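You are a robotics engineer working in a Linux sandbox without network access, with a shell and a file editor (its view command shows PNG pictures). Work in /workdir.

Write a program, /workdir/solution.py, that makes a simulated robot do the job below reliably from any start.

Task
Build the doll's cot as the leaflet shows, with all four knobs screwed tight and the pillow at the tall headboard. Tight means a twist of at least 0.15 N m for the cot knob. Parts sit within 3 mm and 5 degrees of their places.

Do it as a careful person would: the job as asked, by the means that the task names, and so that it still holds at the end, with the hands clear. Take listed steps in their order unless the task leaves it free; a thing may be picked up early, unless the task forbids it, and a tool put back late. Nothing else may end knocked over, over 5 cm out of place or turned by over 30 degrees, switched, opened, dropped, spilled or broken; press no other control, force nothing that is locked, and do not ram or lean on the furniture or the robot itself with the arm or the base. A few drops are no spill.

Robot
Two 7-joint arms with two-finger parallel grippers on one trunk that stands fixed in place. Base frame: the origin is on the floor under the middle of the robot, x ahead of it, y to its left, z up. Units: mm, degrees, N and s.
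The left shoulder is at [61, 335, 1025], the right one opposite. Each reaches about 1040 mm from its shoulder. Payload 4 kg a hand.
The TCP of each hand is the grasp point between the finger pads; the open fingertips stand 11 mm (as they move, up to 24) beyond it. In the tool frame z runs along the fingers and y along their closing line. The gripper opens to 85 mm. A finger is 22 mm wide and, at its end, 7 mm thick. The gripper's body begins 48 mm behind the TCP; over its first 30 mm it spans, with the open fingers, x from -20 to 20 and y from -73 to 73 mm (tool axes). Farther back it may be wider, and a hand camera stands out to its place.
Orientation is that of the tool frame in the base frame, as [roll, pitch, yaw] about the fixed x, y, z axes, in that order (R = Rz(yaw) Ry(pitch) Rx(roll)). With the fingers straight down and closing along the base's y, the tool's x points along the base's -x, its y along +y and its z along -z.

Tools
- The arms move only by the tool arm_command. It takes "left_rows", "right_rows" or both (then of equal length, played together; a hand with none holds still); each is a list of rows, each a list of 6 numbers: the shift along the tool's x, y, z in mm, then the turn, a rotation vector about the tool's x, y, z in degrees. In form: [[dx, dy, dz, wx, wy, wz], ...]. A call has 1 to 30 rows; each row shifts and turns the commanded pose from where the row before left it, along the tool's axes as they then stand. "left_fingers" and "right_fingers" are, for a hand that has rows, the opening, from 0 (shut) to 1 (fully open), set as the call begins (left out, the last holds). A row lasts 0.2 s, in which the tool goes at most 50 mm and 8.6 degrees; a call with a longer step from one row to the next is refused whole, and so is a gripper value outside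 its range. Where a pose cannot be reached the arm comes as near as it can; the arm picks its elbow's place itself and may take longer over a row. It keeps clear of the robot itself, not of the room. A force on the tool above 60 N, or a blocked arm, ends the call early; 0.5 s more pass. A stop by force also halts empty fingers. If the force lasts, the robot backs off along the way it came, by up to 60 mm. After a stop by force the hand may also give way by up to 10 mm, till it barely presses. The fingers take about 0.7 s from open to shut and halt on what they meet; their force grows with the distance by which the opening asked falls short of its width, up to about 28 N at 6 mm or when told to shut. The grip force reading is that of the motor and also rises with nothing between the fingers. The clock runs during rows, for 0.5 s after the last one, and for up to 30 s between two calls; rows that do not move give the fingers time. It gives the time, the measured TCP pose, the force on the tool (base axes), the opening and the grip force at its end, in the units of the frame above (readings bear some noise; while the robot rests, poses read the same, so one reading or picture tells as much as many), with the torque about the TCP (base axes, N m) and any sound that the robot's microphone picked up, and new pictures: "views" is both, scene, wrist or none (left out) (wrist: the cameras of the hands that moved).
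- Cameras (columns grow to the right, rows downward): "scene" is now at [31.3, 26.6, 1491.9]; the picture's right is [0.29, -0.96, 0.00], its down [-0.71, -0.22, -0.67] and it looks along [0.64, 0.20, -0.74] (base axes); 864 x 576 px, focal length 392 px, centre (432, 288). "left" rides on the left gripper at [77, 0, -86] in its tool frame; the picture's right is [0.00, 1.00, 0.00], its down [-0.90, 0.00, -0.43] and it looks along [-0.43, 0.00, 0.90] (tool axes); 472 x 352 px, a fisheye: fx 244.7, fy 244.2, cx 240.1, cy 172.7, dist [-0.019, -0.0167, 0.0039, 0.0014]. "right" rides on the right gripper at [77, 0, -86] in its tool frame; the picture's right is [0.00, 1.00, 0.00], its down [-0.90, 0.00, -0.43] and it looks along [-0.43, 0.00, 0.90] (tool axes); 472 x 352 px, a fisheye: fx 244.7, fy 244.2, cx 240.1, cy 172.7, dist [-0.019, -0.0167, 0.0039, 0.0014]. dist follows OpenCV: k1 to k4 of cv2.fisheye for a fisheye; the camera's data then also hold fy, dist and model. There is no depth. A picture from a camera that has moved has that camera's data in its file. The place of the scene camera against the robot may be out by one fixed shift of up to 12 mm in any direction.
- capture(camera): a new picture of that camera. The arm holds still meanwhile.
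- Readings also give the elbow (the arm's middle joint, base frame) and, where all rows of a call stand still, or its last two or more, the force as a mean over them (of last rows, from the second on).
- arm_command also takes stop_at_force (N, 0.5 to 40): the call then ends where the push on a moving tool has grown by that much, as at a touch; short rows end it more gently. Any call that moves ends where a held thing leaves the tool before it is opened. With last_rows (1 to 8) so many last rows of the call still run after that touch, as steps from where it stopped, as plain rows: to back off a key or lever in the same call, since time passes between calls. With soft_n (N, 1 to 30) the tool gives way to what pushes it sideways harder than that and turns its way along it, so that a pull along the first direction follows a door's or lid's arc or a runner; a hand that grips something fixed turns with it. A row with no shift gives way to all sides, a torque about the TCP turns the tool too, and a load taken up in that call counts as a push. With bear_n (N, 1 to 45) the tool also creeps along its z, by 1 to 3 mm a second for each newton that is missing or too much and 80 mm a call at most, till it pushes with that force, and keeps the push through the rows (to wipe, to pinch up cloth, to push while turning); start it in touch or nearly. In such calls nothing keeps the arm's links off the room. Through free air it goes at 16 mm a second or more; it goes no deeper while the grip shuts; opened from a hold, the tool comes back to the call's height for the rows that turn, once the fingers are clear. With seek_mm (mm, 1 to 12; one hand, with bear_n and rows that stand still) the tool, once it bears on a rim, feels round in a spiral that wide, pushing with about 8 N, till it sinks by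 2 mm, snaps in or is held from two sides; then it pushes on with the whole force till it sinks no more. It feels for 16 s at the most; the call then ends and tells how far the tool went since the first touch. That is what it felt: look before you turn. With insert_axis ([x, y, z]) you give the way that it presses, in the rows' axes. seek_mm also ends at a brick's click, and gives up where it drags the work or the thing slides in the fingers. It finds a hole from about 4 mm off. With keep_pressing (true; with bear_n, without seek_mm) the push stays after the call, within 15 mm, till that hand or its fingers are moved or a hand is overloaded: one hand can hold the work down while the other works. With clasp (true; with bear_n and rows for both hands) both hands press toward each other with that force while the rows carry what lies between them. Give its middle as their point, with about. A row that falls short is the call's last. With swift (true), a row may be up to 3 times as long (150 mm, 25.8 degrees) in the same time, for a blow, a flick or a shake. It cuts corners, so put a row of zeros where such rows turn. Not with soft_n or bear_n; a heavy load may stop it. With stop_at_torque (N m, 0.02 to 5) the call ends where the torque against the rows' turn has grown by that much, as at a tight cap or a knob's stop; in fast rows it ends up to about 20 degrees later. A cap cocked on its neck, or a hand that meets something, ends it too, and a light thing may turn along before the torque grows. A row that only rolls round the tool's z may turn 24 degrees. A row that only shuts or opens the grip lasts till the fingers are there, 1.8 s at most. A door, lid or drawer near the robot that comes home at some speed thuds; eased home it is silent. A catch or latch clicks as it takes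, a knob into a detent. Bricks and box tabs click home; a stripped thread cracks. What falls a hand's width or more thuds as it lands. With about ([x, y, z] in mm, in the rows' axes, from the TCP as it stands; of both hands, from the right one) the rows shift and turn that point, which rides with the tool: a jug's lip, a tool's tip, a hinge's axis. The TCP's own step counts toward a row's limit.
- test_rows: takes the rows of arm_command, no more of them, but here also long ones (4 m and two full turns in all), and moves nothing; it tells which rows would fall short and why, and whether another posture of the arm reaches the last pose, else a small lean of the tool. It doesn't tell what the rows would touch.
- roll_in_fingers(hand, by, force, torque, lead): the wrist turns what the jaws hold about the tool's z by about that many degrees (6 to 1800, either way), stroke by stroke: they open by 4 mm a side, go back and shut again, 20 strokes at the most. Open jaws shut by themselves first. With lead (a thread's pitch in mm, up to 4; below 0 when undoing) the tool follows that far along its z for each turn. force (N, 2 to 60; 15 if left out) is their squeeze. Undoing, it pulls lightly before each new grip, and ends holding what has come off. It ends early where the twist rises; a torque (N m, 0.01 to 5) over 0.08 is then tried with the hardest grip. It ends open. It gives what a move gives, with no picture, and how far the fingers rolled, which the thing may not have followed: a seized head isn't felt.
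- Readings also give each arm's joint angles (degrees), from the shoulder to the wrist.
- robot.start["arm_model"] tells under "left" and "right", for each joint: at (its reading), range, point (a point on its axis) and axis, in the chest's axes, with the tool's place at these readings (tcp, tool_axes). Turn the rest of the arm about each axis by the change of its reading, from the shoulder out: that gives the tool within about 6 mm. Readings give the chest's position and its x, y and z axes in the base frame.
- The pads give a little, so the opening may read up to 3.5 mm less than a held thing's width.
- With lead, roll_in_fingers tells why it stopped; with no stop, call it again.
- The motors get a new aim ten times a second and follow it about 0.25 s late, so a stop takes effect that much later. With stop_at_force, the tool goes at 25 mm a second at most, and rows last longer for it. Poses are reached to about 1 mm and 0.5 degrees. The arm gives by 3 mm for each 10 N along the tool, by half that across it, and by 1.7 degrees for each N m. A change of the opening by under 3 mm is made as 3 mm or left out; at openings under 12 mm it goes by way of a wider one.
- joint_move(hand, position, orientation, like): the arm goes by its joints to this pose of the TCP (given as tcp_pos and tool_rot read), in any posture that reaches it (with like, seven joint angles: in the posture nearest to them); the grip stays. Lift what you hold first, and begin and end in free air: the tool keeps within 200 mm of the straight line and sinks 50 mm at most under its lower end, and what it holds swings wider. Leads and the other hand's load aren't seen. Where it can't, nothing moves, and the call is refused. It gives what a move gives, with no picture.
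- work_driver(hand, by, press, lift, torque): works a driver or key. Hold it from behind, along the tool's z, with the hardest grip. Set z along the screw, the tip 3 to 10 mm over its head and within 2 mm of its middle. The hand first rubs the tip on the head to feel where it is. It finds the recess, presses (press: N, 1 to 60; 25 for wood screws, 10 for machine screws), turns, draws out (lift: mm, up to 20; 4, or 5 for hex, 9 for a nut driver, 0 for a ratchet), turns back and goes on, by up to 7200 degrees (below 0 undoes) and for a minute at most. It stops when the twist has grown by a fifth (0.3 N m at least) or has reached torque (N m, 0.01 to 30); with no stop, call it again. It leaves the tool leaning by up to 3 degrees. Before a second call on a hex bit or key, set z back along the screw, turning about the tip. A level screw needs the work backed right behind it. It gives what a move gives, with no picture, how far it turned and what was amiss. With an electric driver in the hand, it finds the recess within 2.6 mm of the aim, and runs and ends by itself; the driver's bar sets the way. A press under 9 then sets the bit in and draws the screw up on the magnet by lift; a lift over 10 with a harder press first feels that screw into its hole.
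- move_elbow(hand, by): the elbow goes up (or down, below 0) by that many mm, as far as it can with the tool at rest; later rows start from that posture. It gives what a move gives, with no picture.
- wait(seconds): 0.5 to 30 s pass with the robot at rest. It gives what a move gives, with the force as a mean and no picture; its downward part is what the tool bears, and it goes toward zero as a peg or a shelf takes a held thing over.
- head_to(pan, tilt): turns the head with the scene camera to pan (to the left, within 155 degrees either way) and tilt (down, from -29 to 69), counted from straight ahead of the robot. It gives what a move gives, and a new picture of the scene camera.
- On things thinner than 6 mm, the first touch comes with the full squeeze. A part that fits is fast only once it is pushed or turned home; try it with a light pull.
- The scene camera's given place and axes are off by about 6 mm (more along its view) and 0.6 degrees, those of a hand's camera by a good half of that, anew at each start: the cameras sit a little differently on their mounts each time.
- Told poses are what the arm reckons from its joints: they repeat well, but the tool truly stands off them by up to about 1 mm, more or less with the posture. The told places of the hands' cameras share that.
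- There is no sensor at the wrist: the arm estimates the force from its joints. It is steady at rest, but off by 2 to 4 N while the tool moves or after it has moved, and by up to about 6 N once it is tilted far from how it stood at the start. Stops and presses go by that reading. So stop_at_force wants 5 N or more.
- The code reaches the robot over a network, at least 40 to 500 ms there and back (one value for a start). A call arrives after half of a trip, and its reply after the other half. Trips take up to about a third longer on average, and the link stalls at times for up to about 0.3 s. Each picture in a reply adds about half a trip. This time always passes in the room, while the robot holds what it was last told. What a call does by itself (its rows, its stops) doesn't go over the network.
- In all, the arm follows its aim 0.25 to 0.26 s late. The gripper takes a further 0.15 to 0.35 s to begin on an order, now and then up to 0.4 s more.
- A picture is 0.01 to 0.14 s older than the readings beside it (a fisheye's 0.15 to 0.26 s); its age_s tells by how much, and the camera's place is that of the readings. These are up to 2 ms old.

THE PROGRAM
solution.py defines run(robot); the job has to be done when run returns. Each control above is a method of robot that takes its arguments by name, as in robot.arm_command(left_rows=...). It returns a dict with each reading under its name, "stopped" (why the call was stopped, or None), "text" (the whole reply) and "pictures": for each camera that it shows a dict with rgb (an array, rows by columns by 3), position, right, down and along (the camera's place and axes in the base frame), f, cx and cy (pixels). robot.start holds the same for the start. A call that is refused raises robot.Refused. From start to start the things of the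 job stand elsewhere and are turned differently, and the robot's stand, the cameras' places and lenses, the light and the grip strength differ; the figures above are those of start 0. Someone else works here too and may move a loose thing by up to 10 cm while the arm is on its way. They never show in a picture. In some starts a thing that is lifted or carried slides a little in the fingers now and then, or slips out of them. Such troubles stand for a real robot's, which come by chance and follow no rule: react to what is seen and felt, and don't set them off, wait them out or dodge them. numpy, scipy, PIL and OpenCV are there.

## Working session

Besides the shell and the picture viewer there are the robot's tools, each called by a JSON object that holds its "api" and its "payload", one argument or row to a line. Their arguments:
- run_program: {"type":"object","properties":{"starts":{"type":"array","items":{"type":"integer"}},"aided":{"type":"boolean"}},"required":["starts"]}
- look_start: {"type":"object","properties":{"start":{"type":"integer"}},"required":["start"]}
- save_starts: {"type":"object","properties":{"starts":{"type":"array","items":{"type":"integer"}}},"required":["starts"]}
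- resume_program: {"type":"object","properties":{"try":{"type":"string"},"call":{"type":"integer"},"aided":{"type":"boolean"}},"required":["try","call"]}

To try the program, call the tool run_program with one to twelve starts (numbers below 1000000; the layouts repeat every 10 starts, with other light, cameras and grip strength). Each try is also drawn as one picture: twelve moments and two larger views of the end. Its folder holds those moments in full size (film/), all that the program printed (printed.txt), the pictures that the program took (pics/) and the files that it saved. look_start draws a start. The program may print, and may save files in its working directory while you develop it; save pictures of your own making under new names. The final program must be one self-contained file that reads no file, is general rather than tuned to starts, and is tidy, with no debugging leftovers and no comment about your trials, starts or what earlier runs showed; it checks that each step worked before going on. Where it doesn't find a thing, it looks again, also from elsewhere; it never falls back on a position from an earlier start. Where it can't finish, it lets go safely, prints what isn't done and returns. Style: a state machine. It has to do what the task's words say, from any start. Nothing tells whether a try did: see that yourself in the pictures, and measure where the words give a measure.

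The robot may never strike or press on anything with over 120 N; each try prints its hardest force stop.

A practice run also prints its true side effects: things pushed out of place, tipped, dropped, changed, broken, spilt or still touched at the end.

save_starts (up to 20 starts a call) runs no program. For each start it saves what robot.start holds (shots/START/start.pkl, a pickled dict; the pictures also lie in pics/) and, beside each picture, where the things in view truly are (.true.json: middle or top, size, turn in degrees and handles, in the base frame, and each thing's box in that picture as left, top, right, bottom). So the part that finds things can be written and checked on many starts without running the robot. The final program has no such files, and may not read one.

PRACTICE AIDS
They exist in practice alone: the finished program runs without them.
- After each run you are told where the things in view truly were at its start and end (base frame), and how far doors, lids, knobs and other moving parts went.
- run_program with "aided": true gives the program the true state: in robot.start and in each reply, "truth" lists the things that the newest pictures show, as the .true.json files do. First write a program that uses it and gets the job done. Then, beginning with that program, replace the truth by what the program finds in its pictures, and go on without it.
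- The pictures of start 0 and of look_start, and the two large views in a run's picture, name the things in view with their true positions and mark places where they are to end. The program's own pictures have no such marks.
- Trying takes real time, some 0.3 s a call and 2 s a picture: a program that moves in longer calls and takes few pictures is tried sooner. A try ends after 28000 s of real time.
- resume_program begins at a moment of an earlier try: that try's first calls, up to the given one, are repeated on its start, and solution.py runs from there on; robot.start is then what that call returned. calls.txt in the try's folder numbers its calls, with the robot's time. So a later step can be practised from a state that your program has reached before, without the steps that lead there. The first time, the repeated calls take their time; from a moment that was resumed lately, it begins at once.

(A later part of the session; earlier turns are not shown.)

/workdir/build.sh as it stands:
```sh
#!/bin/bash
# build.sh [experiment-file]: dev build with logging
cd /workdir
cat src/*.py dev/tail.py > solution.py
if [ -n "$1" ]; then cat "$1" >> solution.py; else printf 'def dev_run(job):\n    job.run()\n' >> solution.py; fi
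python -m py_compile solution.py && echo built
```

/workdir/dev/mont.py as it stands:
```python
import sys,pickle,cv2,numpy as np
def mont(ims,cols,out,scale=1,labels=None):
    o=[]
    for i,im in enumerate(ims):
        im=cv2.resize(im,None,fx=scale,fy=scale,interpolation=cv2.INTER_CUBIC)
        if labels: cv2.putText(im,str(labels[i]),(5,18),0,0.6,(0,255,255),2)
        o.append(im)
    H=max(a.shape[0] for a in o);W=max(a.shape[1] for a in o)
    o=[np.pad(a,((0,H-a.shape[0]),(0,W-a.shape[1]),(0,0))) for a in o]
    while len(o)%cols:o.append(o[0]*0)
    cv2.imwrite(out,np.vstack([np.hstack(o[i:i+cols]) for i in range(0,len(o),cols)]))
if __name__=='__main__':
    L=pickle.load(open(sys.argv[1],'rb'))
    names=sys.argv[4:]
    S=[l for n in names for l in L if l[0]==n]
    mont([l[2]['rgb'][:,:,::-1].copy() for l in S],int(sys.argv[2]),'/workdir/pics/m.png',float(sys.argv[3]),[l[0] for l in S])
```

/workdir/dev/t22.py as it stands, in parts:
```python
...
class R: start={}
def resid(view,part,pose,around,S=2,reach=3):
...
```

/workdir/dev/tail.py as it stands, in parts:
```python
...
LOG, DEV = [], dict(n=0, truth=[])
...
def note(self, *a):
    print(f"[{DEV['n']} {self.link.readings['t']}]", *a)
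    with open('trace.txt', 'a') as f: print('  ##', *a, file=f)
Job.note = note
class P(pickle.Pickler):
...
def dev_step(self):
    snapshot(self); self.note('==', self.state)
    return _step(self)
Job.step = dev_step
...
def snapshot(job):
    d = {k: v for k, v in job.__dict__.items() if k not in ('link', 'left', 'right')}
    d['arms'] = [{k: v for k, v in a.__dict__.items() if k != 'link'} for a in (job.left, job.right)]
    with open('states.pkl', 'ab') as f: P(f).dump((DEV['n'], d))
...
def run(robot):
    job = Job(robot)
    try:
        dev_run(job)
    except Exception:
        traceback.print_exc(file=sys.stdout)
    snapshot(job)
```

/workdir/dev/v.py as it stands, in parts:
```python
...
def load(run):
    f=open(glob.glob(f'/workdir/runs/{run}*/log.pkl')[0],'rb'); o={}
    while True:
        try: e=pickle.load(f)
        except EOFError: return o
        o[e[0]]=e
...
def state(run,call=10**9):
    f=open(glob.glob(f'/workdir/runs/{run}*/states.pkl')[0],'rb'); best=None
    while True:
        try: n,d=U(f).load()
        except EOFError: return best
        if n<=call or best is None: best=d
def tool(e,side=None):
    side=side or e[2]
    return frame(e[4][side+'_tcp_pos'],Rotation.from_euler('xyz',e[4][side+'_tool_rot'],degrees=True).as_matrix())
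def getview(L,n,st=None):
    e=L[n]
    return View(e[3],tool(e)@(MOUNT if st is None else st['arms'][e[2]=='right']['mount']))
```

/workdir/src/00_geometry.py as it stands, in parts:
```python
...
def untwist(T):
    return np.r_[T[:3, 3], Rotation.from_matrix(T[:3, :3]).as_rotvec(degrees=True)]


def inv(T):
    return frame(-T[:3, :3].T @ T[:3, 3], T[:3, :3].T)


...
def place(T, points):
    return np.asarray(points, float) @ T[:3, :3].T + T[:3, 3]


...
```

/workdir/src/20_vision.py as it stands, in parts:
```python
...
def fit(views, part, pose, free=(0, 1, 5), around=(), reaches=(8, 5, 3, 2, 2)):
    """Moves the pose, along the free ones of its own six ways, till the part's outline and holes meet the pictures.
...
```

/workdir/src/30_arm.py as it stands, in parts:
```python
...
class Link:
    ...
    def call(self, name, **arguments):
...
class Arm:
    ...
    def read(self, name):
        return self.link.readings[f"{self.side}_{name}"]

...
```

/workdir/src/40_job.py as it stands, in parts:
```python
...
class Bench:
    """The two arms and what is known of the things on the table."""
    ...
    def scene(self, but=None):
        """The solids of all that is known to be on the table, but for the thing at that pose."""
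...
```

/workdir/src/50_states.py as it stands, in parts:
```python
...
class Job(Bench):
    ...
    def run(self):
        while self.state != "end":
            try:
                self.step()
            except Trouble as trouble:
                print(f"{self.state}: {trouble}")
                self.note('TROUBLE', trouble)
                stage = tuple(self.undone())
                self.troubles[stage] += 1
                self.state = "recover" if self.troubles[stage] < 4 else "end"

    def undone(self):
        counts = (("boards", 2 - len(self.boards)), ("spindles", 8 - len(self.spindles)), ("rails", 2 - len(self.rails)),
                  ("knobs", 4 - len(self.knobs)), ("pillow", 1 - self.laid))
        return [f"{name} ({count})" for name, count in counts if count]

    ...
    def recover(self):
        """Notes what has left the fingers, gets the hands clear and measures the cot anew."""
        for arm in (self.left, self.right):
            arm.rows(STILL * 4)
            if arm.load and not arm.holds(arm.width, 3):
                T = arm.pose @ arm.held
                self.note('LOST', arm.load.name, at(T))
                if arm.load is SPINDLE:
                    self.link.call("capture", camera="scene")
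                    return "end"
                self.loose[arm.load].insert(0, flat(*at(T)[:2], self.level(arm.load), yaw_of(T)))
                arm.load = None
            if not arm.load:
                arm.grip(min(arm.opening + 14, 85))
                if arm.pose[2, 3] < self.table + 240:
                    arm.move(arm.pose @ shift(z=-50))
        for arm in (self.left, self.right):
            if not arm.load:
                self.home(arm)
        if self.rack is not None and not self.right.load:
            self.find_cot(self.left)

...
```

{"api": "resume_program", "payload": {
  "try": "022_start2",
  "call": 969,
  "aided": true
}}

```text
start 2: the program ran to its end; ended at 2522 s after 30 calls; force stops 0; side effects: none; picture: runs/023_start2/film.png
truly, at the start (base frame, mm): cot base middle [734.0, 256.0, 764.0], turned -94.0 degrees; cot headboard middle [771.0, 552.0, 748.0], turned -174.0 degrees; cot footboard middle [893.0, -17.0, 748.0], turned -147.0 degrees; cot spindle middle [580.0, 565.0, 798.0], turned -90.0 degrees; cot spindle middle [580.0, 525.0, 798.0], turned -90.0 degrees; cot spindle middle [580.0, 485.0, 798.0], turned -90.0 degrees; cot spindle middle [580.0, 445.0, 798.0], turned -90.0 degrees; cot spindle middle [620.0, 565.0, 798.0], turned -90.0 degrees; cot spindle middle [620.0, 525.0, 798.0], turned -90.0 degrees; cot spindle middle [620.0, 485.0, 798.0], turned -90.0 degrees; cot spindle middle [620.0, 445.0, 798.0], turned -90.0 degrees; cot rail middle [564.0, 210.0, 747.0], turned -98.0 degrees; cot rail middle [620.0, 250.0, 747.0], turned -90.0 degrees; cot pillow middle [650.0, -159.0, 751.0], turned 13.0 degrees; cot knob middle [635.0, -49.0, 754.0], turned -161.0 degrees; cot knob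 middle [580.0, 0.0, 754.0], turned -7.0 degrees
truly, at the end (base frame, mm): cot base middle [618.0, 266.0, 764.0], turned -89.0 degrees; cot headboard middle [619.0, 144.0, 828.0], turned -90.0 degrees; cot footboard middle [617.0, 387.0, 820.0], turned 90.0 degrees; cot spindle middle [552.0, 337.0, 814.0], turned -90.0 degrees; cot spindle middle [552.0, 241.0, 814.0], turned -90.0 degrees; cot spindle middle [684.0, 338.0, 814.0], turned -90.0 degrees; cot spindle middle [684.0, 242.0, 814.0], turned -90.0 degrees; cot spindle middle [551.0, 289.0, 814.0], turned -90.0 degrees; cot spindle middle [553.0, 193.0, 814.0], turned -89.0 degrees; cot spindle middle [684.0, 290.0, 814.0], turned -89.0 degrees; cot spindle middle [684.0, 194.0, 814.0], turned -89.0 degrees; cot rail middle [552.0, 265.0, 864.0], turned -89.0 degrees; cot rail middle [683.0, 265.0, 864.0], turned 90.0 degrees; cot pillow middle [618.0, 183.0, 799.0], turned -89.0 degrees; cot knob middle [553.0, 143.0, 886.0], turned 158.0 degrees; cot knob middle [551.0, 387.0, 886.0], turned -43.0 degrees
restored state of call 969
[969 2463.9] == choose
[969 2463.9] == nudge
[972 2467.1] pillow at -27.8 0.4 -0.0 1.0 None
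[979 2484.1] pillow at -53.4 -0.4 1.3 1.0 58.6
[989 2502.8] pillow at -76.6 0.3 -0.3 1.0 58.8
[997 2518.1] pillow at -81.5 -0.1 0.2 1.0 58.4
[997 2518.1] == choose
[997 2518.1] == finish
```

```bash
cd /workdir && python - <<'E'
p='dev/tail.py'; s=open(p).read()
s=s.replace('''    print(f"[{DEV['n']} {self.link.readings['t']}]", *a)
    with open('trace.txt', 'a') as f: print('  ##', *a, file=f)
''','''    if DEV.get('loud') or a[0] in ('TROUBLE', 'LOST'): print(f"[{DEV['n']} {self.link.readings['t']}]", *[str(x)[:150] for x in a])
    with open('trace.txt', 'a') as f: print('  ##', *a, file=f)
    if a[0] == 'LOST': self.link.call('capture', camera='scene')
''')
s=s.replace('''    snapshot(self); self.note('==', self.state)
''','''    if self.state != 'choose': snapshot(self); self.note('==', self.state)
''')
s=s.replace('''        traceback.print_exc(file=sys.stdout)
    snapshot(job)''','''        traceback.print_exc(file=sys.stdout)
    snapshot(job); print('END', job.undone())''')
open(p,'w').write(s)
p='src/50_states.py'; s=open(p).read()
s=s.replace('''                print(f"{self.state}: {trouble}")
                self.note('TROUBLE', trouble)
''','''                self.note('TROUBLE', self.state, trouble)
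''')
s=s.replace('''                    self.link.call("capture", camera="scene")
''','')
open(p,'w').write(s)
E
./build.sh
```

```text
built
```

{"api": "run_program", "payload": {
  "starts": [20,21,22,23,24,25,26,27,28,29,1,3],
  "aided": true
}}

```text
start 20: the program ran to its end; ended at 725 s after 384 calls; force stops 0; side effects: cot head is still touched; picture: runs/024_start20/film.png
truly, at the start (base frame, mm): cot base middle [803.0, 255.0, 764.0], turned -98.0 degrees; cot headboard middle [749.0, 549.0, 748.0], turned -168.0 degrees; cot footboard middle [829.0, -23.0, 748.0], turned -147.0 degrees; cot spindle middle [580.0, 565.0, 798.0], turned -90.0 degrees; cot spindle middle [580.0, 525.0, 798.0], turned -90.0 degrees; cot spindle middle [580.0, 485.0, 798.0], turned -90.0 degrees; cot spindle middle [580.0, 445.0, 798.0], turned -90.0 degrees; cot spindle middle [620.0, 565.0, 798.0], turned -90.0 degrees; cot spindle middle [620.0, 525.0, 798.0], turned -90.0 degrees; cot spindle middle [620.0, 485.0, 798.0], turned -90.0 degrees; cot spindle middle [620.0, 445.0, 798.0], turned -90.0 degrees; cot rail middle [555.0, 241.0, 747.0], turned -78.0 degrees; cot rail middle [632.0, 232.0, 747.0], turned 95.0 degrees; cot pillow middle [641.0, -93.0, 751.0], turned -64.0 degrees; cot knob middle [538.0, 73.0, 754.0], turned 165.0 degrees; cot knob middle [556.0, -6.0, 754.0], turned -109.0 degrees
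truly, at the end (base frame, mm): cot base middle [620.0, 267.0, 764.0], turned -90.0 degrees; cot headboard middle [630.0, 145.0, 856.0], turned -90.0 degrees; cot footboard middle [620.0, 389.0, 820.0], turned 90.0 degrees; cot spindle middle [580.0, 565.0, 798.0], turned -90.0 degrees; cot spindle middle [580.0, 525.0, 798.0], turned -90.0 degrees; cot spindle middle [580.0, 485.0, 798.0], turned -90.0 degrees; cot spindle middle [580.0, 445.0, 798.0], turned -90.0 degrees; cot spindle middle [620.0, 565.0, 798.0], turned -90.0 degrees; cot spindle middle [620.0, 525.0, 798.0], turned -90.0 degrees; cot spindle middle [620.0, 485.0, 798.0], turned -90.0 degrees; cot spindle middle [620.0, 445.0, 798.0], turned -90.0 degrees; cot rail middle [535.0, 744.0, 747.0], turned 90.0 degrees; cot rail middle [582.0, 741.0, 747.0], turned -90.0 degrees; cot pillow middle [641.0, -93.0, 751.0], turned -64.0 degrees; cot knob middle [538.0, 73.0, 754.0], turned 165.0 degrees; cot knob middle [556.0, -6.0, 754.0], turned -109.0 degrees
[123 288.0] TROUBLE fetch_board the headboard is not between the fingers
[230 476.7] TROUBLE set_board the headboard does not go into its place
[307 599.4] TROUBLE set_board the headboard does not go into its place
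[384 724.6] TROUBLE set_board the headboard does not go into its place
END ['boards (1)', 'spindles (8)', 'rails (2)', 'knobs (4)', 'pillow (1)']

start 21: the program ran to its end; ended at 141 s after 70 calls; force stops 0; side effects: none; picture: runs/024_start21/film.png
truly, at the start (base frame, mm): cot base middle [735.0, 249.0, 764.0], turned -91.0 degrees; cot headboard middle [775.0, 521.0, 748.0], turned -176.0 degrees; cot footboard middle [764.0, -11.0, 748.0], turned 153.0 degrees; cot spindle middle [580.0, 565.0, 798.0], turned -90.0 degrees; cot spindle middle [580.0, 525.0, 798.0], turned -90.0 degrees; cot spindle middle [580.0, 485.0, 798.0], turned -90.0 degrees; cot spindle middle [580.0, 445.0, 798.0], turned -90.0 degrees; cot spindle middle [620.0, 565.0, 798.0], turned -90.0 degrees; cot spindle middle [620.0, 525.0, 798.0], turned -90.0 degrees; cot spindle middle [620.0, 485.0, 798.0], turned -90.0 degrees; cot spindle middle [620.0, 445.0, 798.0], turned -90.0 degrees; cot rail middle [575.0, 248.0, 747.0], turned -91.0 degrees; cot rail middle [616.0, 248.0, 747.0], turned -93.0 degrees; cot pillow middle [601.0, -153.0, 751.0], turned 114.0 degrees; cot knob middle [598.0, -7.0, 754.0], turned -113.0 degrees; cot knob middle [535.0, 69.0, 754.0], turned -106.0 degrees
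truly, at the end (base frame, mm): cot base middle [735.0, 249.0, 764.0], turned -91.0 degrees; cot headboard middle [775.0, 521.0, 748.0], turned -176.0 degrees; cot footboard middle [764.0, -11.0, 748.0], turned 153.0 degrees; cot spindle middle [580.0, 565.0, 798.0], turned -90.0 degrees; cot spindle middle [580.0, 525.0, 798.0], turned -90.0 degrees; cot spindle middle [580.0, 485.0, 798.0], turned -90.0 degrees; cot spindle middle [580.0, 445.0, 798.0], turned -90.0 degrees; cot spindle middle [620.0, 565.0, 798.0], turned -90.0 degrees; cot spindle middle [620.0, 525.0, 798.0], turned -90.0 degrees; cot spindle middle [620.0, 485.0, 798.0], turned -90.0 degrees; cot spindle middle [620.0, 445.0, 798.0], turned -90.0 degrees; cot rail middle [539.0, 742.0, 747.0], turned 90.0 degrees; cot rail middle [616.0, 248.0, 747.0], turned -93.0 degrees; cot pillow middle [601.0, -153.0, 751.0], turned 114.0 degrees; cot knob middle [598.0, -7.0, 754.0], turned -113.0 degrees; cot knob middle [535.0, 69.0, 754.0], turned -106.0 degrees
[43 97.7] TROUBLE clear_way there is no free place for the rail
[52 112.4] TROUBLE clear_way there is no free place for the rail
[61 126.8] TROUBLE clear_way there is no free place for the rail
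[70 141.2] TROUBLE clear_way there is no free place for the rail
END ['boards (2)', 'spindles (8)', 'rails (2)', 'knobs (4)', 'pillow (1)']

start 22: the program ran to its end; ended at 2294 s after 1134 calls; force stops 0; side effects: cot knob is still touched; picture: runs/024_start22/film.png
truly, at the start (base frame, mm): cot base middle [734.0, 256.0, 764.0], turned -94.0 degrees; cot headboard middle [771.0, 552.0, 748.0], turned -174.0 degrees; cot footboard middle [893.0, -17.0, 748.0], turned -147.0 degrees; cot spindle middle [580.0, 565.0, 798.0], turned -90.0 degrees; cot spindle middle [580.0, 525.0, 798.0], turned -90.0 degrees; cot spindle middle [580.0, 485.0, 798.0], turned -90.0 degrees; cot spindle middle [580.0, 445.0, 798.0], turned -90.0 degrees; cot spindle middle [620.0, 565.0, 798.0], turned -90.0 degrees; cot spindle middle [620.0, 525.0, 798.0], turned -90.0 degrees; cot spindle middle [620.0, 485.0, 798.0], turned -90.0 degrees; cot spindle middle [620.0, 445.0, 798.0], turned -90.0 degrees; cot rail middle [564.0, 210.0, 747.0], turned -98.0 degrees; cot rail middle [620.0, 250.0, 747.0], turned -90.0 degrees; cot pillow middle [650.0, -159.0, 751.0], turned 13.0 degrees; cot knob middle [635.0, -49.0, 754.0], turned -161.0 degrees; cot knob middle [580.0, 0.0, 754.0], turned -7.0 degrees
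truly, at the end (base frame, mm): cot base middle [661.0, 279.0, 764.0], turned -109.0 degrees; cot headboard middle [622.0, 164.0, 828.0], turned -109.0 degrees; cot footboard middle [700.0, 395.0, 820.0], turned 71.0 degrees; cot spindle middle [621.0, 369.0, 814.0], turned -108.0 degrees; cot spindle middle [590.0, 278.0, 814.0], turned -108.0 degrees; cot spindle middle [746.0, 326.0, 814.0], turned -108.0 degrees; cot spindle middle [716.0, 235.0, 814.0], turned -109.0 degrees; cot spindle middle [606.0, 323.0, 814.0], turned -108.0 degrees; cot spindle middle [576.0, 232.0, 814.0], turned -109.0 degrees; cot spindle middle [731.0, 281.0, 814.0], turned -129.0 degrees; cot spindle middle [700.0, 190.0, 814.0], turned -109.0 degrees; cot rail middle [599.0, 301.0, 864.0], turned 71.0 degrees; cot rail middle [724.0, 258.0, 864.0], turned 71.0 degrees; cot pillow middle [652.0, 252.0, 799.0], turned -108.0 degrees; cot knob middle [559.0, 185.0, 886.0], turned 159.0 degrees; cot knob middle [638.0, 416.0, 886.0], turned -46.0 degrees
[33 84.5] TROUBLE park the left hand was stopped: stopped in row 4 (left hand): the held thing left the tool; the commanded pose is now the measured one
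[34 85.9] LOST rail [619.87 250.45 920.29]
[56 123.9] TROUBLE clear_way the fingers met something over the rail
[491 814.6] TROUBLE set_rail the rail does not go onto its studs
[1092 2221.4] TROUBLE bring_near the hand met the footboard
[1106 2246.0] TROUBLE bring_near the hand met the footboard
[1120 2269.5] TROUBLE bring_near the hand met the footboard
[1134 2293.5] TROUBLE bring_near the hand met the footboard
END ['pillow (1)']

start 23: the program ran to its end; ended at 382 s after 173 calls; force stops 0; side effects: cot head is still touched; picture: runs/024_start23/film.png
truly, at the start (base frame, mm): cot base middle [780.0, 239.0, 764.0], turned 2.0 degrees; cot headboard middle [816.0, 544.0, 748.0], turned -172.0 degrees; cot footboard middle [803.0, 3.0, 748.0], turned -152.0 degrees; cot spindle middle [580.0, 565.0, 798.0], turned -90.0 degrees; cot spindle middle [580.0, 525.0, 798.0], turned -90.0 degrees; cot spindle middle [580.0, 485.0, 798.0], turned -90.0 degrees; cot spindle middle [580.0, 445.0, 798.0], turned -90.0 degrees; cot spindle middle [620.0, 565.0, 798.0], turned -90.0 degrees; cot spindle middle [620.0, 525.0, 798.0], turned -90.0 degrees; cot spindle middle [620.0, 485.0, 798.0], turned -90.0 degrees; cot spindle middle [620.0, 445.0, 798.0], turned -90.0 degrees; cot rail middle [545.0, 230.0, 747.0], turned -82.0 degrees; cot rail middle [609.0, 260.0, 747.0], turned -87.0 degrees; cot pillow middle [588.0, -109.0, 751.0], turned -98.0 degrees; cot knob middle [686.0, 117.0, 754.0], turned 94.0 degrees; cot knob middle [569.0, 38.0, 754.0], turned 47.0 degrees
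truly, at the end (base frame, mm): cot base middle [619.0, 263.0, 764.0], turned -88.0 degrees; cot headboard middle [574.0, 330.0, 1022.0], turned -110.0 degrees; cot footboard middle [615.0, 386.0, 820.0], turned 92.0 degrees; cot spindle middle [580.0, 565.0, 798.0], turned -90.0 degrees; cot spindle middle [580.0, 525.0, 798.0], turned -90.0 degrees; cot spindle middle [580.0, 485.0, 798.0], turned -90.0 degrees; cot spindle middle [580.0, 445.0, 798.0], turned -90.0 degrees; cot spindle middle [620.0, 565.0, 798.0], turned -90.0 degrees; cot spindle middle [620.0, 525.0, 798.0], turned -90.0 degrees; cot spindle middle [620.0, 485.0, 798.0], turned -90.0 degrees; cot spindle middle [620.0, 445.0, 798.0], turned -90.0 degrees; cot rail middle [583.0, 742.0, 747.0], turned 90.0 degrees; cot rail middle [537.0, 741.0, 747.0], turned 90.0 degrees; cot pillow middle [588.0, -109.0, 751.0], turned -98.0 degrees; cot knob middle [552.0, -6.0, 754.0], turned 64.0 degrees; cot knob middle [569.0, 38.0, 754.0], turned 47.0 degrees
[146 317.4] TROUBLE hand_over the headboard is not seen in the hand
[155 339.4] TROUBLE recover the cot is not found
[164 359.4] TROUBLE hand_over the headboard is not seen in the hand
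[173 381.7] TROUBLE recover the cot is not found
END ['boards (1)', 'spindles (8)', 'rails (2)', 'knobs (4)', 'pillow (1)']

start 24: the program ran to its end; ended at 160 s after 69 calls; force stops 0; side effects: none; picture: runs/024_start24/film.png
truly, at the start (base frame, mm): cot base middle [762.0, 248.0, 764.0], turned 72.0 degrees; cot headboard middle [780.0, 531.0, 748.0], turned 176.0 degrees; cot footboard middle [830.0, -10.0, 748.0], turned -178.0 degrees; cot spindle middle [580.0, 565.0, 798.0], turned -90.0 degrees; cot spindle middle [580.0, 525.0, 798.0], turned -90.0 degrees; cot spindle middle [580.0, 485.0, 798.0], turned -90.0 degrees; cot spindle middle [580.0, 445.0, 798.0], turned -90.0 degrees; cot spindle middle [620.0, 565.0, 798.0], turned -90.0 degrees; cot spindle middle [620.0, 525.0, 798.0], turned -90.0 degrees; cot spindle middle [620.0, 485.0, 798.0], turned -90.0 degrees; cot spindle middle [620.0, 445.0, 798.0], turned -90.0 degrees; cot rail middle [554.0, 271.0, 747.0], turned -78.0 degrees; cot rail middle [620.0, 250.0, 747.0], turned -90.0 degrees; cot pillow middle [574.0, -70.0, 751.0], turned 100.0 degrees; cot knob middle [565.0, 71.0, 754.0], turned -98.0 degrees; cot knob middle [614.0, 37.0, 754.0], turned -172.0 degrees
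truly, at the end (base frame, mm): cot base middle [762.0, 248.0, 764.0], turned 72.0 degrees; cot headboard middle [780.0, 531.0, 748.0], turned 176.0 degrees; cot footboard middle [830.0, -10.0, 748.0], turned -178.0 degrees; cot spindle middle [580.0, 565.0, 798.0], turned -90.0 degrees; cot spindle middle [580.0, 525.0, 798.0], turned -90.0 degrees; cot spindle middle [580.0, 485.0, 798.0], turned -90.0 degrees; cot spindle middle [580.0, 445.0, 798.0], turned -90.0 degrees; cot spindle middle [620.0, 565.0, 798.0], turned -90.0 degrees; cot spindle middle [620.0, 525.0, 798.0], turned -90.0 degrees; cot spindle middle [620.0, 485.0, 798.0], turned -90.0 degrees; cot spindle middle [620.0, 445.0, 798.0], turned -90.0 degrees; cot rail middle [554.0, 271.0, 747.0], turned -78.0 degrees; cot rail middle [540.0, 741.0, 747.0], turned 90.0 degrees; cot pillow middle [574.0, -70.0, 751.0], turned 100.0 degrees; cot knob middle [565.0, 71.0, 754.0], turned -98.0 degrees; cot knob middle [614.0, 37.0, 754.0], turned -172.0 degrees
[42 109.2] TROUBLE clear_way there is no free place for the rail
[51 125.9] TROUBLE clear_way there is no free place for the rail
[60 142.8] TROUBLE clear_way there is no free place for the rail
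[69 159.7] TROUBLE clear_way there is no free place for the rail
END ['boards (2)', 'spindles (8)', 'rails (2)', 'knobs (4)', 'pillow (1)']

start 25: the program ran to its end; ended at 152 s after 67 calls; force stops 0; side effects: none; picture: runs/024_start25/film.png
truly, at the start (base frame, mm): cot base middle [775.0, 226.0, 764.0], turned -87.0 degrees; cot headboard middle [776.0, 521.0, 748.0], turned 159.0 degrees; cot footboard middle [737.0, -37.0, 748.0], turned -161.0 degrees; cot spindle middle [580.0, 565.0, 798.0], turned -90.0 degrees; cot spindle middle [580.0, 525.0, 798.0], turned -90.0 degrees; cot spindle middle [580.0, 485.0, 798.0], turned -90.0 degrees; cot spindle middle [580.0, 445.0, 798.0], turned -90.0 degrees; cot spindle middle [620.0, 565.0, 798.0], turned -90.0 degrees; cot spindle middle [620.0, 525.0, 798.0], turned -90.0 degrees; cot spindle middle [620.0, 485.0, 798.0], turned -90.0 degrees; cot spindle middle [620.0, 445.0, 798.0], turned -90.0 degrees; cot rail middle [531.0, 296.0, 747.0], turned -91.0 degrees; cot rail middle [651.0, 307.0, 747.0], turned -92.0 degrees; cot pillow middle [585.0, -81.0, 751.0], turned 114.0 degrees; cot knob middle [566.0, 81.0, 754.0], turned -162.0 degrees; cot knob middle [543.0, 4.0, 754.0], turned 177.0 degrees
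truly, at the end (base frame, mm): cot base middle [775.0, 226.0, 764.0], turned -87.0 degrees; cot headboard middle [776.0, 521.0, 748.0], turned 159.0 degrees; cot footboard middle [737.0, -37.0, 748.0], turned -161.0 degrees; cot spindle middle [580.0, 565.0, 798.0], turned -90.0 degrees; cot spindle middle [580.0, 525.0, 798.0], turned -90.0 degrees; cot spindle middle [580.0, 485.0, 798.0], turned -90.0 degrees; cot spindle middle [580.0, 445.0, 798.0], turned -90.0 degrees; cot spindle middle [620.0, 565.0, 798.0], turned -90.0 degrees; cot spindle middle [620.0, 525.0, 798.0], turned -90.0 degrees; cot spindle middle [620.0, 485.0, 798.0], turned -90.0 degrees; cot spindle middle [620.0, 445.0, 798.0], turned -90.0 degrees; cot rail middle [531.0, 296.0, 747.0], turned -91.0 degrees; cot rail middle [540.0, 742.0, 747.0], turned 90.0 degrees; cot pillow middle [585.0, -81.0, 751.0], turned 114.0 degrees; cot knob middle [566.0, 81.0, 754.0], turned -162.0 degrees; cot knob middle [543.0, 4.0, 754.0], turned 177.0 degrees
[40 103.2] TROUBLE clear_way there is no free place for the rail
[49 119.5] TROUBLE clear_way there is no free place for the rail
[58 135.8] TROUBLE clear_way there is no free place for the rail
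[67 152.1] TROUBLE clear_way there is no free place for the rail
END ['boards (2)', 'spindles (8)', 'rails (2)', 'knobs (4)', 'pillow (1)']

start 26: the program ran to its end; ended at 2378 s after 1052 calls; force stops 0; side effects: none; picture: runs/024_start26/film.png
truly, at the start (base frame, mm): cot base middle [779.0, 288.0, 764.0], turned 2.0 degrees; cot headboard middle [736.0, 548.0, 748.0], turned 168.0 degrees; cot footboard middle [809.0, -13.0, 748.0], turned -162.0 degrees; cot spindle middle [580.0, 565.0, 798.0], turned -90.0 degrees; cot spindle middle [580.0, 525.0, 798.0], turned -90.0 degrees; cot spindle middle [580.0, 485.0, 798.0], turned -90.0 degrees; cot spindle middle [580.0, 445.0, 798.0], turned -90.0 degrees; cot spindle middle [620.0, 565.0, 798.0], turned -90.0 degrees; cot spindle middle [620.0, 525.0, 798.0], turned -90.0 degrees; cot spindle middle [620.0, 485.0, 798.0], turned -90.0 degrees; cot spindle middle [620.0, 445.0, 798.0], turned -90.0 degrees; cot rail middle [533.0, 266.0, 747.0], turned -91.0 degrees; cot rail middle [599.0, 286.0, 747.0], turned -82.0 degrees; cot pillow middle [644.0, -87.0, 751.0], turned -179.0 degrees; cot knob middle [616.0, 0.0, 754.0], turned -24.0 degrees; cot knob middle [542.0, 33.0, 754.0], turned -62.0 degrees
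truly, at the end (base frame, mm): cot base middle [644.0, 274.0, 764.0], turned -98.0 degrees; cot headboard middle [628.0, 153.0, 828.0], turned -98.0 degrees; cot footboard middle [660.0, 395.0, 820.0], turned 82.0 degrees; cot spindle middle [589.0, 355.0, 814.0], turned -84.0 degrees; cot spindle middle [576.0, 259.0, 814.0], turned -98.0 degrees; cot spindle middle [720.0, 337.0, 814.0], turned -98.0 degrees; cot spindle middle [707.0, 242.0, 814.0], turned -98.0 degrees; cot spindle middle [583.0, 307.0, 814.0], turned -98.0 degrees; cot spindle middle [570.0, 212.0, 814.0], turned -98.0 degrees; cot spindle middle [713.0, 289.0, 814.0], turned -99.0 degrees; cot spindle middle [700.0, 194.0, 814.0], turned -66.0 degrees; cot rail middle [579.0, 282.0, 864.0], turned 82.0 degrees; cot rail middle [710.0, 265.0, 864.0], turned 82.0 degrees; cot pillow middle [633.0, 191.0, 799.0], turned -97.0 degrees; cot knob middle [694.0, 144.0, 886.0], turned -44.0 degrees; cot knob middle [595.0, 404.0, 886.0], turned -54.0 degrees
END []

start 27: the program ran to its end; ended at 799 s after 452 calls; force stops 0; side effects: cot head is still touched; picture: runs/024_start27/film.png
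truly, at the start (base frame, mm): cot base middle [807.0, 230.0, 764.0], turned 98.0 degrees; cot headboard middle [752.0, 539.0, 748.0], turned -165.0 degrees; cot footboard middle [823.0, -25.0, 748.0], turned -154.0 degrees; cot spindle middle [580.0, 565.0, 798.0], turned -90.0 degrees; cot spindle middle [580.0, 525.0, 798.0], turned -90.0 degrees; cot spindle middle [580.0, 485.0, 798.0], turned -90.0 degrees; cot spindle middle [580.0, 445.0, 798.0], turned -90.0 degrees; cot spindle middle [620.0, 565.0, 798.0], turned -90.0 degrees; cot spindle middle [620.0, 525.0, 798.0], turned -90.0 degrees; cot spindle middle [620.0, 485.0, 798.0], turned -90.0 degrees; cot spindle middle [620.0, 445.0, 798.0], turned -90.0 degrees; cot rail middle [535.0, 215.0, 747.0], turned -89.0 degrees; cot rail middle [577.0, 261.0, 747.0], turned -93.0 degrees; cot pillow middle [652.0, -94.0, 751.0], turned 44.0 degrees; cot knob middle [643.0, 18.0, 754.0], turned -72.0 degrees; cot knob middle [572.0, -35.0, 754.0], turned -175.0 degrees
truly, at the end (base frame, mm): cot base middle [625.0, 265.0, 764.0], turned 92.0 degrees; cot headboard middle [638.0, 148.0, 858.0], turned -88.0 degrees; cot footboard middle [622.0, 387.0, 820.0], turned 92.0 degrees; cot spindle middle [580.0, 565.0, 798.0], turned -90.0 degrees; cot spindle middle [580.0, 525.0, 798.0], turned -90.0 degrees; cot spindle middle [580.0, 485.0, 798.0], turned -90.0 degrees; cot spindle middle [580.0, 445.0, 798.0], turned -90.0 degrees; cot spindle middle [620.0, 565.0, 798.0], turned -90.0 degrees; cot spindle middle [620.0, 525.0, 798.0], turned -90.0 degrees; cot spindle middle [620.0, 485.0, 798.0], turned -90.0 degrees; cot spindle middle [620.0, 445.0, 798.0], turned -90.0 degrees; cot rail middle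 [585.0, 741.0, 747.0], turned 90.0 degrees; cot rail middle [538.0, 742.0, 747.0], turned 90.0 degrees; cot pillow middle [652.0, -94.0, 751.0], turned 44.0 degrees; cot knob middle [643.0, 18.0, 754.0], turned -72.0 degrees; cot knob middle [572.0, -35.0, 754.0], turned -175.0 degrees
[221 444.6] TROUBLE set_board the headboard does not go into its place
[301 567.2] TROUBLE set_board the headboard does not go into its place
[379 685.5] TROUBLE set_board the headboard does not go into its place
[452 799.0] TROUBLE set_board the headboard does not go into its place
END ['boards (1)', 'spindles (8)', 'rails (2)', 'knobs (4)', 'pillow (1)']

start 28: the program ran to its end; ended at 154 s after 68 calls; force stops 0; side effects: none; picture: runs/024_start28/film.png
truly, at the start (base frame, mm): cot base middle [789.0, 234.0, 764.0], turned 0.0 degrees; cot headboard middle [765.0, 527.0, 748.0], turned -150.0 degrees; cot footboard middle [818.0, 42.0, 748.0], turned -159.0 degrees; cot spindle middle [580.0, 565.0, 798.0], turned -90.0 degrees; cot spindle middle [580.0, 525.0, 798.0], turned -90.0 degrees; cot spindle middle [580.0, 485.0, 798.0], turned -90.0 degrees; cot spindle middle [580.0, 445.0, 798.0], turned -90.0 degrees; cot spindle middle [620.0, 565.0, 798.0], turned -90.0 degrees; cot spindle middle [620.0, 525.0, 798.0], turned -90.0 degrees; cot spindle middle [620.0, 485.0, 798.0], turned -90.0 degrees; cot spindle middle [620.0, 445.0, 798.0], turned -90.0 degrees; cot rail middle [563.0, 265.0, 747.0], turned 95.0 degrees; cot rail middle [609.0, 224.0, 747.0], turned -91.0 degrees; cot pillow middle [600.0, -58.0, 751.0], turned -93.0 degrees; cot knob middle [589.0, 0.0, 754.0], turned -66.0 degrees; cot knob middle [650.0, 121.0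, 754.0], turned 167.0 degrees
truly, at the end (base frame, mm): cot base middle [789.0, 234.0, 764.0], turned 0.0 degrees; cot headboard middle [765.0, 527.0, 748.0], turned -150.0 degrees; cot footboard middle [818.0, 42.0, 748.0], turned -159.0 degrees; cot spindle middle [580.0, 565.0, 798.0], turned -90.0 degrees; cot spindle middle [580.0, 525.0, 798.0], turned -90.0 degrees; cot spindle middle [580.0, 485.0, 798.0], turned -90.0 degrees; cot spindle middle [580.0, 445.0, 798.0], turned -90.0 degrees; cot spindle middle [620.0, 565.0, 798.0], turned -90.0 degrees; cot spindle middle [620.0, 525.0, 798.0], turned -90.0 degrees; cot spindle middle [620.0, 485.0, 798.0], turned -90.0 degrees; cot spindle middle [620.0, 445.0, 798.0], turned -90.0 degrees; cot rail middle [563.0, 265.0, 747.0], turned 95.0 degrees; cot rail middle [538.0, 743.0, 747.0], turned 90.0 degrees; cot pillow middle [600.0, -58.0, 751.0], turned -93.0 degrees; cot knob middle [589.0, 0.0, 754.0], turned -66.0 degrees; cot knob middle [650.0, 121.0, 754.0], turned 167.0 degrees
[41 105.1] TROUBLE clear_way there is no free place for the rail
[50 121.3] TROUBLE clear_way there is no free place for the rail
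[59 137.4] TROUBLE clear_way there is no free place for the rail
[68 153.7] TROUBLE clear_way there is no free place for the rail
END ['boards (2)', 'spindles (8)', 'rails (2)', 'knobs (4)', 'pillow (1)']

start 29: the program ran to its end; ended at 737 s after 451 calls; force stops 0; side effects: cot head is still touched; picture: runs/024_start29/film.png
truly, at the start (base frame, mm): cot base middle [739.0, 268.0, 764.0], turned -89.0 degrees; cot headboard middle [811.0, 508.0, 748.0], turned -171.0 degrees; cot footboard middle [826.0, -28.0, 748.0], turned -177.0 degrees; cot spindle middle [580.0, 565.0, 798.0], turned -90.0 degrees; cot spindle middle [580.0, 525.0, 798.0], turned -90.0 degrees; cot spindle middle [580.0, 485.0, 798.0], turned -90.0 degrees; cot spindle middle [580.0, 445.0, 798.0], turned -90.0 degrees; cot spindle middle [620.0, 565.0, 798.0], turned -90.0 degrees; cot spindle middle [620.0, 525.0, 798.0], turned -90.0 degrees; cot spindle middle [620.0, 485.0, 798.0], turned -90.0 degrees; cot spindle middle [620.0, 445.0, 798.0], turned -90.0 degrees; cot rail middle [550.0, 258.0, 747.0], turned -81.0 degrees; cot rail middle [632.0, 143.0, 747.0], turned -90.0 degrees; cot pillow middle [564.0, -94.0, 751.0], turned 42.0 degrees; cot knob middle [550.0, 63.0, 754.0], turned -166.0 degrees; cot knob middle [689.0, -53.0, 754.0], turned -93.0 degrees
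truly, at the end (base frame, mm): cot base middle [623.0, 265.0, 764.0], turned -88.0 degrees; cot headboard middle [629.0, 146.0, 856.0], turned -88.0 degrees; cot footboard middle [620.0, 387.0, 820.0], turned 92.0 degrees; cot spindle middle [580.0, 565.0, 798.0], turned -90.0 degrees; cot spindle middle [580.0, 525.0, 798.0], turned -90.0 degrees; cot spindle middle [580.0, 485.0, 798.0], turned -90.0 degrees; cot spindle middle [580.0, 445.0, 798.0], turned -90.0 degrees; cot spindle middle [620.0, 565.0, 798.0], turned -90.0 degrees; cot spindle middle [620.0, 525.0, 798.0], turned -90.0 degrees; cot spindle middle [620.0, 485.0, 798.0], turned -90.0 degrees; cot spindle middle [620.0, 445.0, 798.0], turned -90.0 degrees; cot rail middle [582.0, 741.0, 747.0], turned 90.0 degrees; cot rail middle [536.0, 741.0, 747.0], turned 90.0 degrees; cot pillow middle [564.0, -94.0, 751.0], turned 42.0 degrees; cot knob middle [550.0, 63.0, 754.0], turned -166.0 degrees; cot knob middle [689.0, -53.0, 754.0], turned -93.0 degrees
[216 401.7] TROUBLE set_board the headboard does not go into its place
[298 519.0] TROUBLE set_board the headboard does not go into its place
[378 633.6] TROUBLE set_board the headboard does not go into its place
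[451 736.7] TROUBLE set_board the headboard does not go into its place
END ['boards (1)', 'spindles (8)', 'rails (2)', 'knobs (4)', 'pillow (1)']

start 1: the program ran to its end; ended at 2207 s after 981 calls; force stops 0; side effects: none; picture: runs/024_start1/film.png
truly, at the start (base frame, mm): cot base middle [735.0, 249.0, 764.0], turned -91.0 degrees; cot headboard middle [775.0, 521.0, 748.0], turned -176.0 degrees; cot footboard middle [764.0, -11.0, 748.0], turned 153.0 degrees; cot spindle middle [580.0, 565.0, 798.0], turned -90.0 degrees; cot spindle middle [580.0, 525.0, 798.0], turned -90.0 degrees; cot spindle middle [580.0, 485.0, 798.0], turned -90.0 degrees; cot spindle middle [580.0, 445.0, 798.0], turned -90.0 degrees; cot spindle middle [620.0, 565.0, 798.0], turned -90.0 degrees; cot spindle middle [620.0, 525.0, 798.0], turned -90.0 degrees; cot spindle middle [620.0, 485.0, 798.0], turned -90.0 degrees; cot spindle middle [620.0, 445.0, 798.0], turned -90.0 degrees; cot rail middle [575.0, 248.0, 747.0], turned -91.0 degrees; cot rail middle [616.0, 248.0, 747.0], turned -93.0 degrees; cot pillow middle [601.0, -153.0, 751.0], turned 114.0 degrees; cot knob middle [598.0, -7.0, 754.0], turned -113.0 degrees; cot knob middle [535.0, 69.0, 754.0], turned -106.0 degrees
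truly, at the end (base frame, mm): cot base middle [625.0, 263.0, 764.0], turned -88.0 degrees; cot headboard middle [630.0, 141.0, 828.0], turned -88.0 degrees; cot footboard middle [620.0, 385.0, 820.0], turned 92.0 degrees; cot spindle middle [557.0, 332.0, 814.0], turned -88.0 degrees; cot spindle middle [560.0, 236.0, 814.0], turned -68.0 degrees; cot spindle middle [688.0, 337.0, 814.0], turned -88.0 degrees; cot spindle middle [692.0, 241.0, 814.0], turned -88.0 degrees; cot spindle middle [558.0, 284.0, 814.0], turned -87.0 degrees; cot spindle middle [562.0, 188.0, 814.0], turned -88.0 degrees; cot spindle middle [690.0, 289.0, 814.0], turned -70.0 degrees; cot spindle middle [694.0, 193.0, 814.0], turned -88.0 degrees; cot rail middle [691.0, 265.0, 864.0], turned 92.0 degrees; cot rail middle [559.0, 260.0, 864.0], turned 92.0 degrees; cot pillow middle [628.0, 181.0, 799.0], turned 92.0 degrees; cot knob middle [686.0, 387.0, 886.0], turned -137.0 degrees; cot knob middle [554.0, 382.0, 886.0], turned -51.0 degrees
END []

start 3: the program ran to its end; ended at 417 s after 198 calls; force stops 0; side effects: cot head is still touched; picture: runs/024_start3/film.png
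truly, at the start (base frame, mm): cot base middle [780.0, 240.0, 764.0], turned 2.0 degrees; cot headboard middle [816.0, 544.0, 748.0], turned -172.0 degrees; cot footboard middle [803.0, 4.0, 748.0], turned -152.0 degrees; cot spindle middle [580.0, 565.0, 798.0], turned -90.0 degrees; cot spindle middle [580.0, 525.0, 798.0], turned -90.0 degrees; cot spindle middle [580.0, 485.0, 798.0], turned -90.0 degrees; cot spindle middle [580.0, 445.0, 798.0], turned -90.0 degrees; cot spindle middle [620.0, 565.0, 798.0], turned -90.0 degrees; cot spindle middle [620.0, 525.0, 798.0], turned -90.0 degrees; cot spindle middle [620.0, 485.0, 798.0], turned -90.0 degrees; cot spindle middle [620.0, 445.0, 798.0], turned -90.0 degrees; cot rail middle [545.0, 230.0, 747.0], turned -82.0 degrees; cot rail middle [609.0, 260.0, 747.0], turned -87.0 degrees; cot pillow middle [588.0, -109.0, 751.0], turned -98.0 degrees; cot knob middle [686.0, 117.0, 754.0], turned 94.0 degrees; cot knob middle [569.0, 38.0, 754.0], turned 47.0 degrees
truly, at the end (base frame, mm): 
[55 121.8] TROUBLE park the left hand was stopped: stopped in row 4 (left hand): the held thing left the tool; the commanded pose is now the measured one
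[56 123.3] LOST rail [544.22 228.59 919.32]
[165 332.8] TROUBLE hand_over the headboard is not seen in the hand
[176 361.1] TROUBLE hand_over the headboard is not seen in the hand
[187 389.1] TROUBLE hand_over the headboard is not seen in the hand
[198 416.9] TROUBLE hand_over the headboard is not seen in the hand
END ['boards (1)', 'spindles (8)', 'rails (2)', 'knobs (4)', 'pillow (1)']
```

```bash
cd /workdir; for s in 20 27 29 22 26 1; do echo == $s; awk '/== hand_over/{c++} c>=2' runs/024_start$s/trace.txt | grep "##" | head -14 | cut -c1-150; done
```

```text
== 20
  ## == hand_over
  ## headboard in hand [ 0.26 -0.68 -2.74  2.23 -0.9  -0.11] 0.42
  ## headboard in hand [-0.63  1.73  0.   -0.    0.   -0.54] 0.79
  ## == set_board
  ## headboard slid 0.6
  ## headboard in hand [ 0.57  0.   -1.38  0.    0.    0.  ] 0.53
  ## high [ 0.2  0.3 12.1]
  ## headboard slid 0.0
  ## headboard in hand [ 0.18  0.    0.02  0.   -0.   -0.  ] 0.52
  ## high [ 0.  -0.4 10.1]
  ## headboard slid 0.0
  ## headboard in hand [ 5.91  0.    0.96  0.   -0.   -0.  ] 0.5
  ## high [ 0.5  0.3 12.2]
  ## headboard slid -0.3
== 27
  ## == hand_over
  ## headboard in hand [-0.32 -0.8  -3.24  0.34  1.53 -0.72] 0.48
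  ## headboard in hand [-0.52 -0.02  0.    0.   -0.    0.59] 0.72
  ## == set_board
  ## headboard slid -1.2
  ## headboard in hand [ 0.9   0.   -2.54  0.    0.    0.  ] 0.44
  ## high [-0.5 -0.4  9.4]
  ## headboard slid 0.1
  ## headboard in hand [ 0.13  0.   -0.77  0.   -0.   -0.  ] 0.42
  ## high [-0.2  0.5 12.1]
  ## headboard slid 0.1
  ## headboard in hand [ 0.33  0.   -0.83  0.    0.    0.  ] 0.4
  ## high [ 0.2  0.2 12.1]
  ## headboard slid -0.2
== 29
  ## == hand_over
  ## headboard in hand [ 0.2  -0.49 -1.7   0.44 -0.45 -0.11] 0.48
  ## headboard in hand [-0.54 -0.37  0.    0.    0.    0.04] 0.76
  ## == set_board
  ## headboard slid 0.2
  ## headboard in hand [ 1.56  0.   -2.2   0.   -0.    0.  ] 0.45
  ## high [ 1.8 -0.5  9.1]
  ## headboard slid -0.1
  ## headboard in hand [ 0.08  0.   -0.89  0.    0.   -0.  ] 0.41
  ## high [ 1.   0.6 12.1]
  ## headboard slid -0.3
  ## headboard in hand [ 0.29  0.   -0.5   0.    0.    0.  ] 0.4
  ## high [ 0.2  0.2 12.4]
  ## headboard slid 0.2
== 22
  ## == hand_over
  ## headboard in hand [ 0.24 -0.06 -0.28 -2.97 -0.28 -0.17] 0.41
  ## headboard in hand [ 0.55 -0.87  0.    0.   -0.    0.09] 0.71
  ## == set_board
  ## headboard slid -0.4
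  ## headboard in hand [-0.05  0.    0.09  0.    0.   -0.  ] 0.76
  ## high [-0.4  0.7  9.3]
  ## headboard slid -0.1
  ## headboard in hand [-0.03  0.   -0.08  0.   -0.    0.  ] 0.74
  ## high [-0.1  0.   0.2]
  ## == press_board
  ## press [ 0.53 -0.02 -1.07] [ 1.23  4.68 -1.17] [0.4, 2.1, 1.4]
  ## == fetch_spindle
  ## == set_spindle
== 26
  ## == hand_over
  ## headboard in hand [ 0.44 -0.98 -3.03  0.91 -1.16  0.38] 0.44
  ## headboard in hand [-1.1   0.53 -0.    0.    0.   -0.68] 0.75
  ## == set_board
  ## headboard slid -0.5
  ## headboard in hand [0.63 0.   0.03 0.   0.   0.  ] 0.71
  ## high [ 1.  -0.1 11.6]
  ## headboard slid 5.1
  ## headboard in hand [-0.17 -0.    0.09  0.    0.    0.  ] 0.75
  ## high [-0.8  0.2 10.3]
  ## headboard slid 0.0
  ## headboard in hand [0.08 0.   0.09 0.   0.   0.  ] 0.78
  ## high [ 0.1  0.4 12. ]
  ## headboard slid -0.1
== 1
  ## == hand_over
  ## headboard in hand [ 0.39  0.07 -2.31  0.4  -0.61  0.05] 0.51
  ## headboard in hand [-1.14  0.36  0.    0.    0.   -0.23] 0.76
  ## == set_board
  ## headboard slid -0.4
  ## headboard in hand [-0.26 -0.   -0.21  0.    0.   -0.  ] 0.72
  ## high [-0.   0.1  0.2]
  ## == press_board
  ## press [ 0.51  0.61 -0.77] [ 0.51  5.31 -0.37] [-3.1, -0.9, 1.7]
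  ## == fetch_spindle
  ## == set_spindle
  ## spindle slid -0.6
  ## spindle in hand [0.01 0.39 0.   0.   0.   0.  ] 1.0
  ## high [-0.1  0.2 -0.2]
```

```bash
cd /workdir && cat > dev/t23.py <<'E'
from v import *
import sys
exec(open('/workdir/dev/t22.py').read().split("class R")[1].join(["class R",""]).split("ims=[]")[0])
# usage: run:call ... ; draws in-hand residuals for whichever arm holds a load (state from the following snapshot)
ims=[]
for a in sys.argv[1:]:
    run,n=a.split(':'); n=int(n); L=load(run); st=state(run,n)
    job=Bench(R()); job.__dict__.update({k:v for k,v in st.items() if k!='arms'})
    v=getview(L,n,st); k=[i for i in (0,1) if st['arms'][i]['load']][0]; a=st['arms'][k]
    T0=tool(L[n],['left','right'][k])@a['held']
    free=range(6) if 'hand_over' in L[n][1] else (0,2)
    T,s=fit([v],a['load'],T0,free,job.scene(),reaches=(14,8,5,3,2,2) if len(free)==6 else (8,5,3,2,2))
    tr=[(t['centre'],t['yaw'],t['tilt']) for t in L[n][5] if a['load'].name[:4] in t['name']]
    print(run,n,L[n][1][:30],untwist(inv(T0)@T),round(s,2),place(T,[0,56.5,0]),tr)
    ims.append(resid(v,a['load'],T,job.scene()))
while len(ims)%2: ims.append(ims[0]*0)
cv2.imwrite('/workdir/pics/m.png',np.vstack([np.hstack(ims[i:i+2]) for i in range(0,len(ims),2)]))
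E
for s in 20 27 29 23 3 26; do echo $s $(grep -E "^[0-9]+ .* view<(plug|hand_over)" runs/024_start$s/trace.txt | awk '{print $1 ":" $3 ":" substr($5,6,4)}' | head -12); done
```

```text
20 66:r:hand 72:r:hand 78:l:plug 148:l:hand 154:l:hand 161:r:plug 174:r:plug 187:r:plug 200:r:plug 213:r:plug 222:r:plug 238:r:plug
27 82:r:hand 88:r:hand 96:l:plug 139:l:hand 147:l:hand 154:r:plug 169:r:plug 177:r:plug 189:r:plug 201:r:plug 213:r:plug 229:r:plug
29 77:r:hand 84:r:hand 91:l:plug 135:l:hand 141:l:hand 148:r:plug 161:r:plug 174:r:plug 187:r:plug 197:r:plug 208:r:plug 226:r:plug
23 86:r:hand 93:r:hand 100:l:plug 146:l:hand 164:l:hand
3 109:r:hand 117:r:hand 124:l:plug 165:l:hand 176:l:hand 187:l:hand 198:l:hand
26 106:r:hand 114:r:hand 121:l:plug 170:l:hand 178:l:hand 185:r:plug 200:r:plug 213:r:plug 223:r:plug 236:r:plug 268:l:plug 285:l:plug
```

```bash
cd /workdir/dev && python t23.py 024_start20:148 024_start23:146 024_start20:161 024_start27:154
```

```text
024_start20 148 view<hand_over<step<dev_step [ 0.26 -0.68 -2.74  2.23 -0.9  -0.11] 0.42 [639.02   4.5  913.94] [([639.0, 5.0, 915.0], -90.0, 39)]
024_start23 146 view<hand_over<step<dev_step [ -0.99   0.94  13.86  -0.37 -11.84   0.55] 0.35 [641.68   5.04 915.67] [([640.0, -3.0, 904.0], -90.0, 50)]
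024_start20 161 view<plug<set_board<step<dev_s [ 0.7   0.   -1.26  0.    0.    0.  ] 0.55 [629.5  144.02 841.41] [([630.0, 145.0, 841.0], -89.0, 0)]
024_start27 154 view<plug<set_board<step<dev_s [ 0.59  0.   -2.63  0.   -0.   -0.  ] 0.46 [638.31 140.27 839.53] [([638.0, 143.0, 841.0], -88.0, 0)]
```

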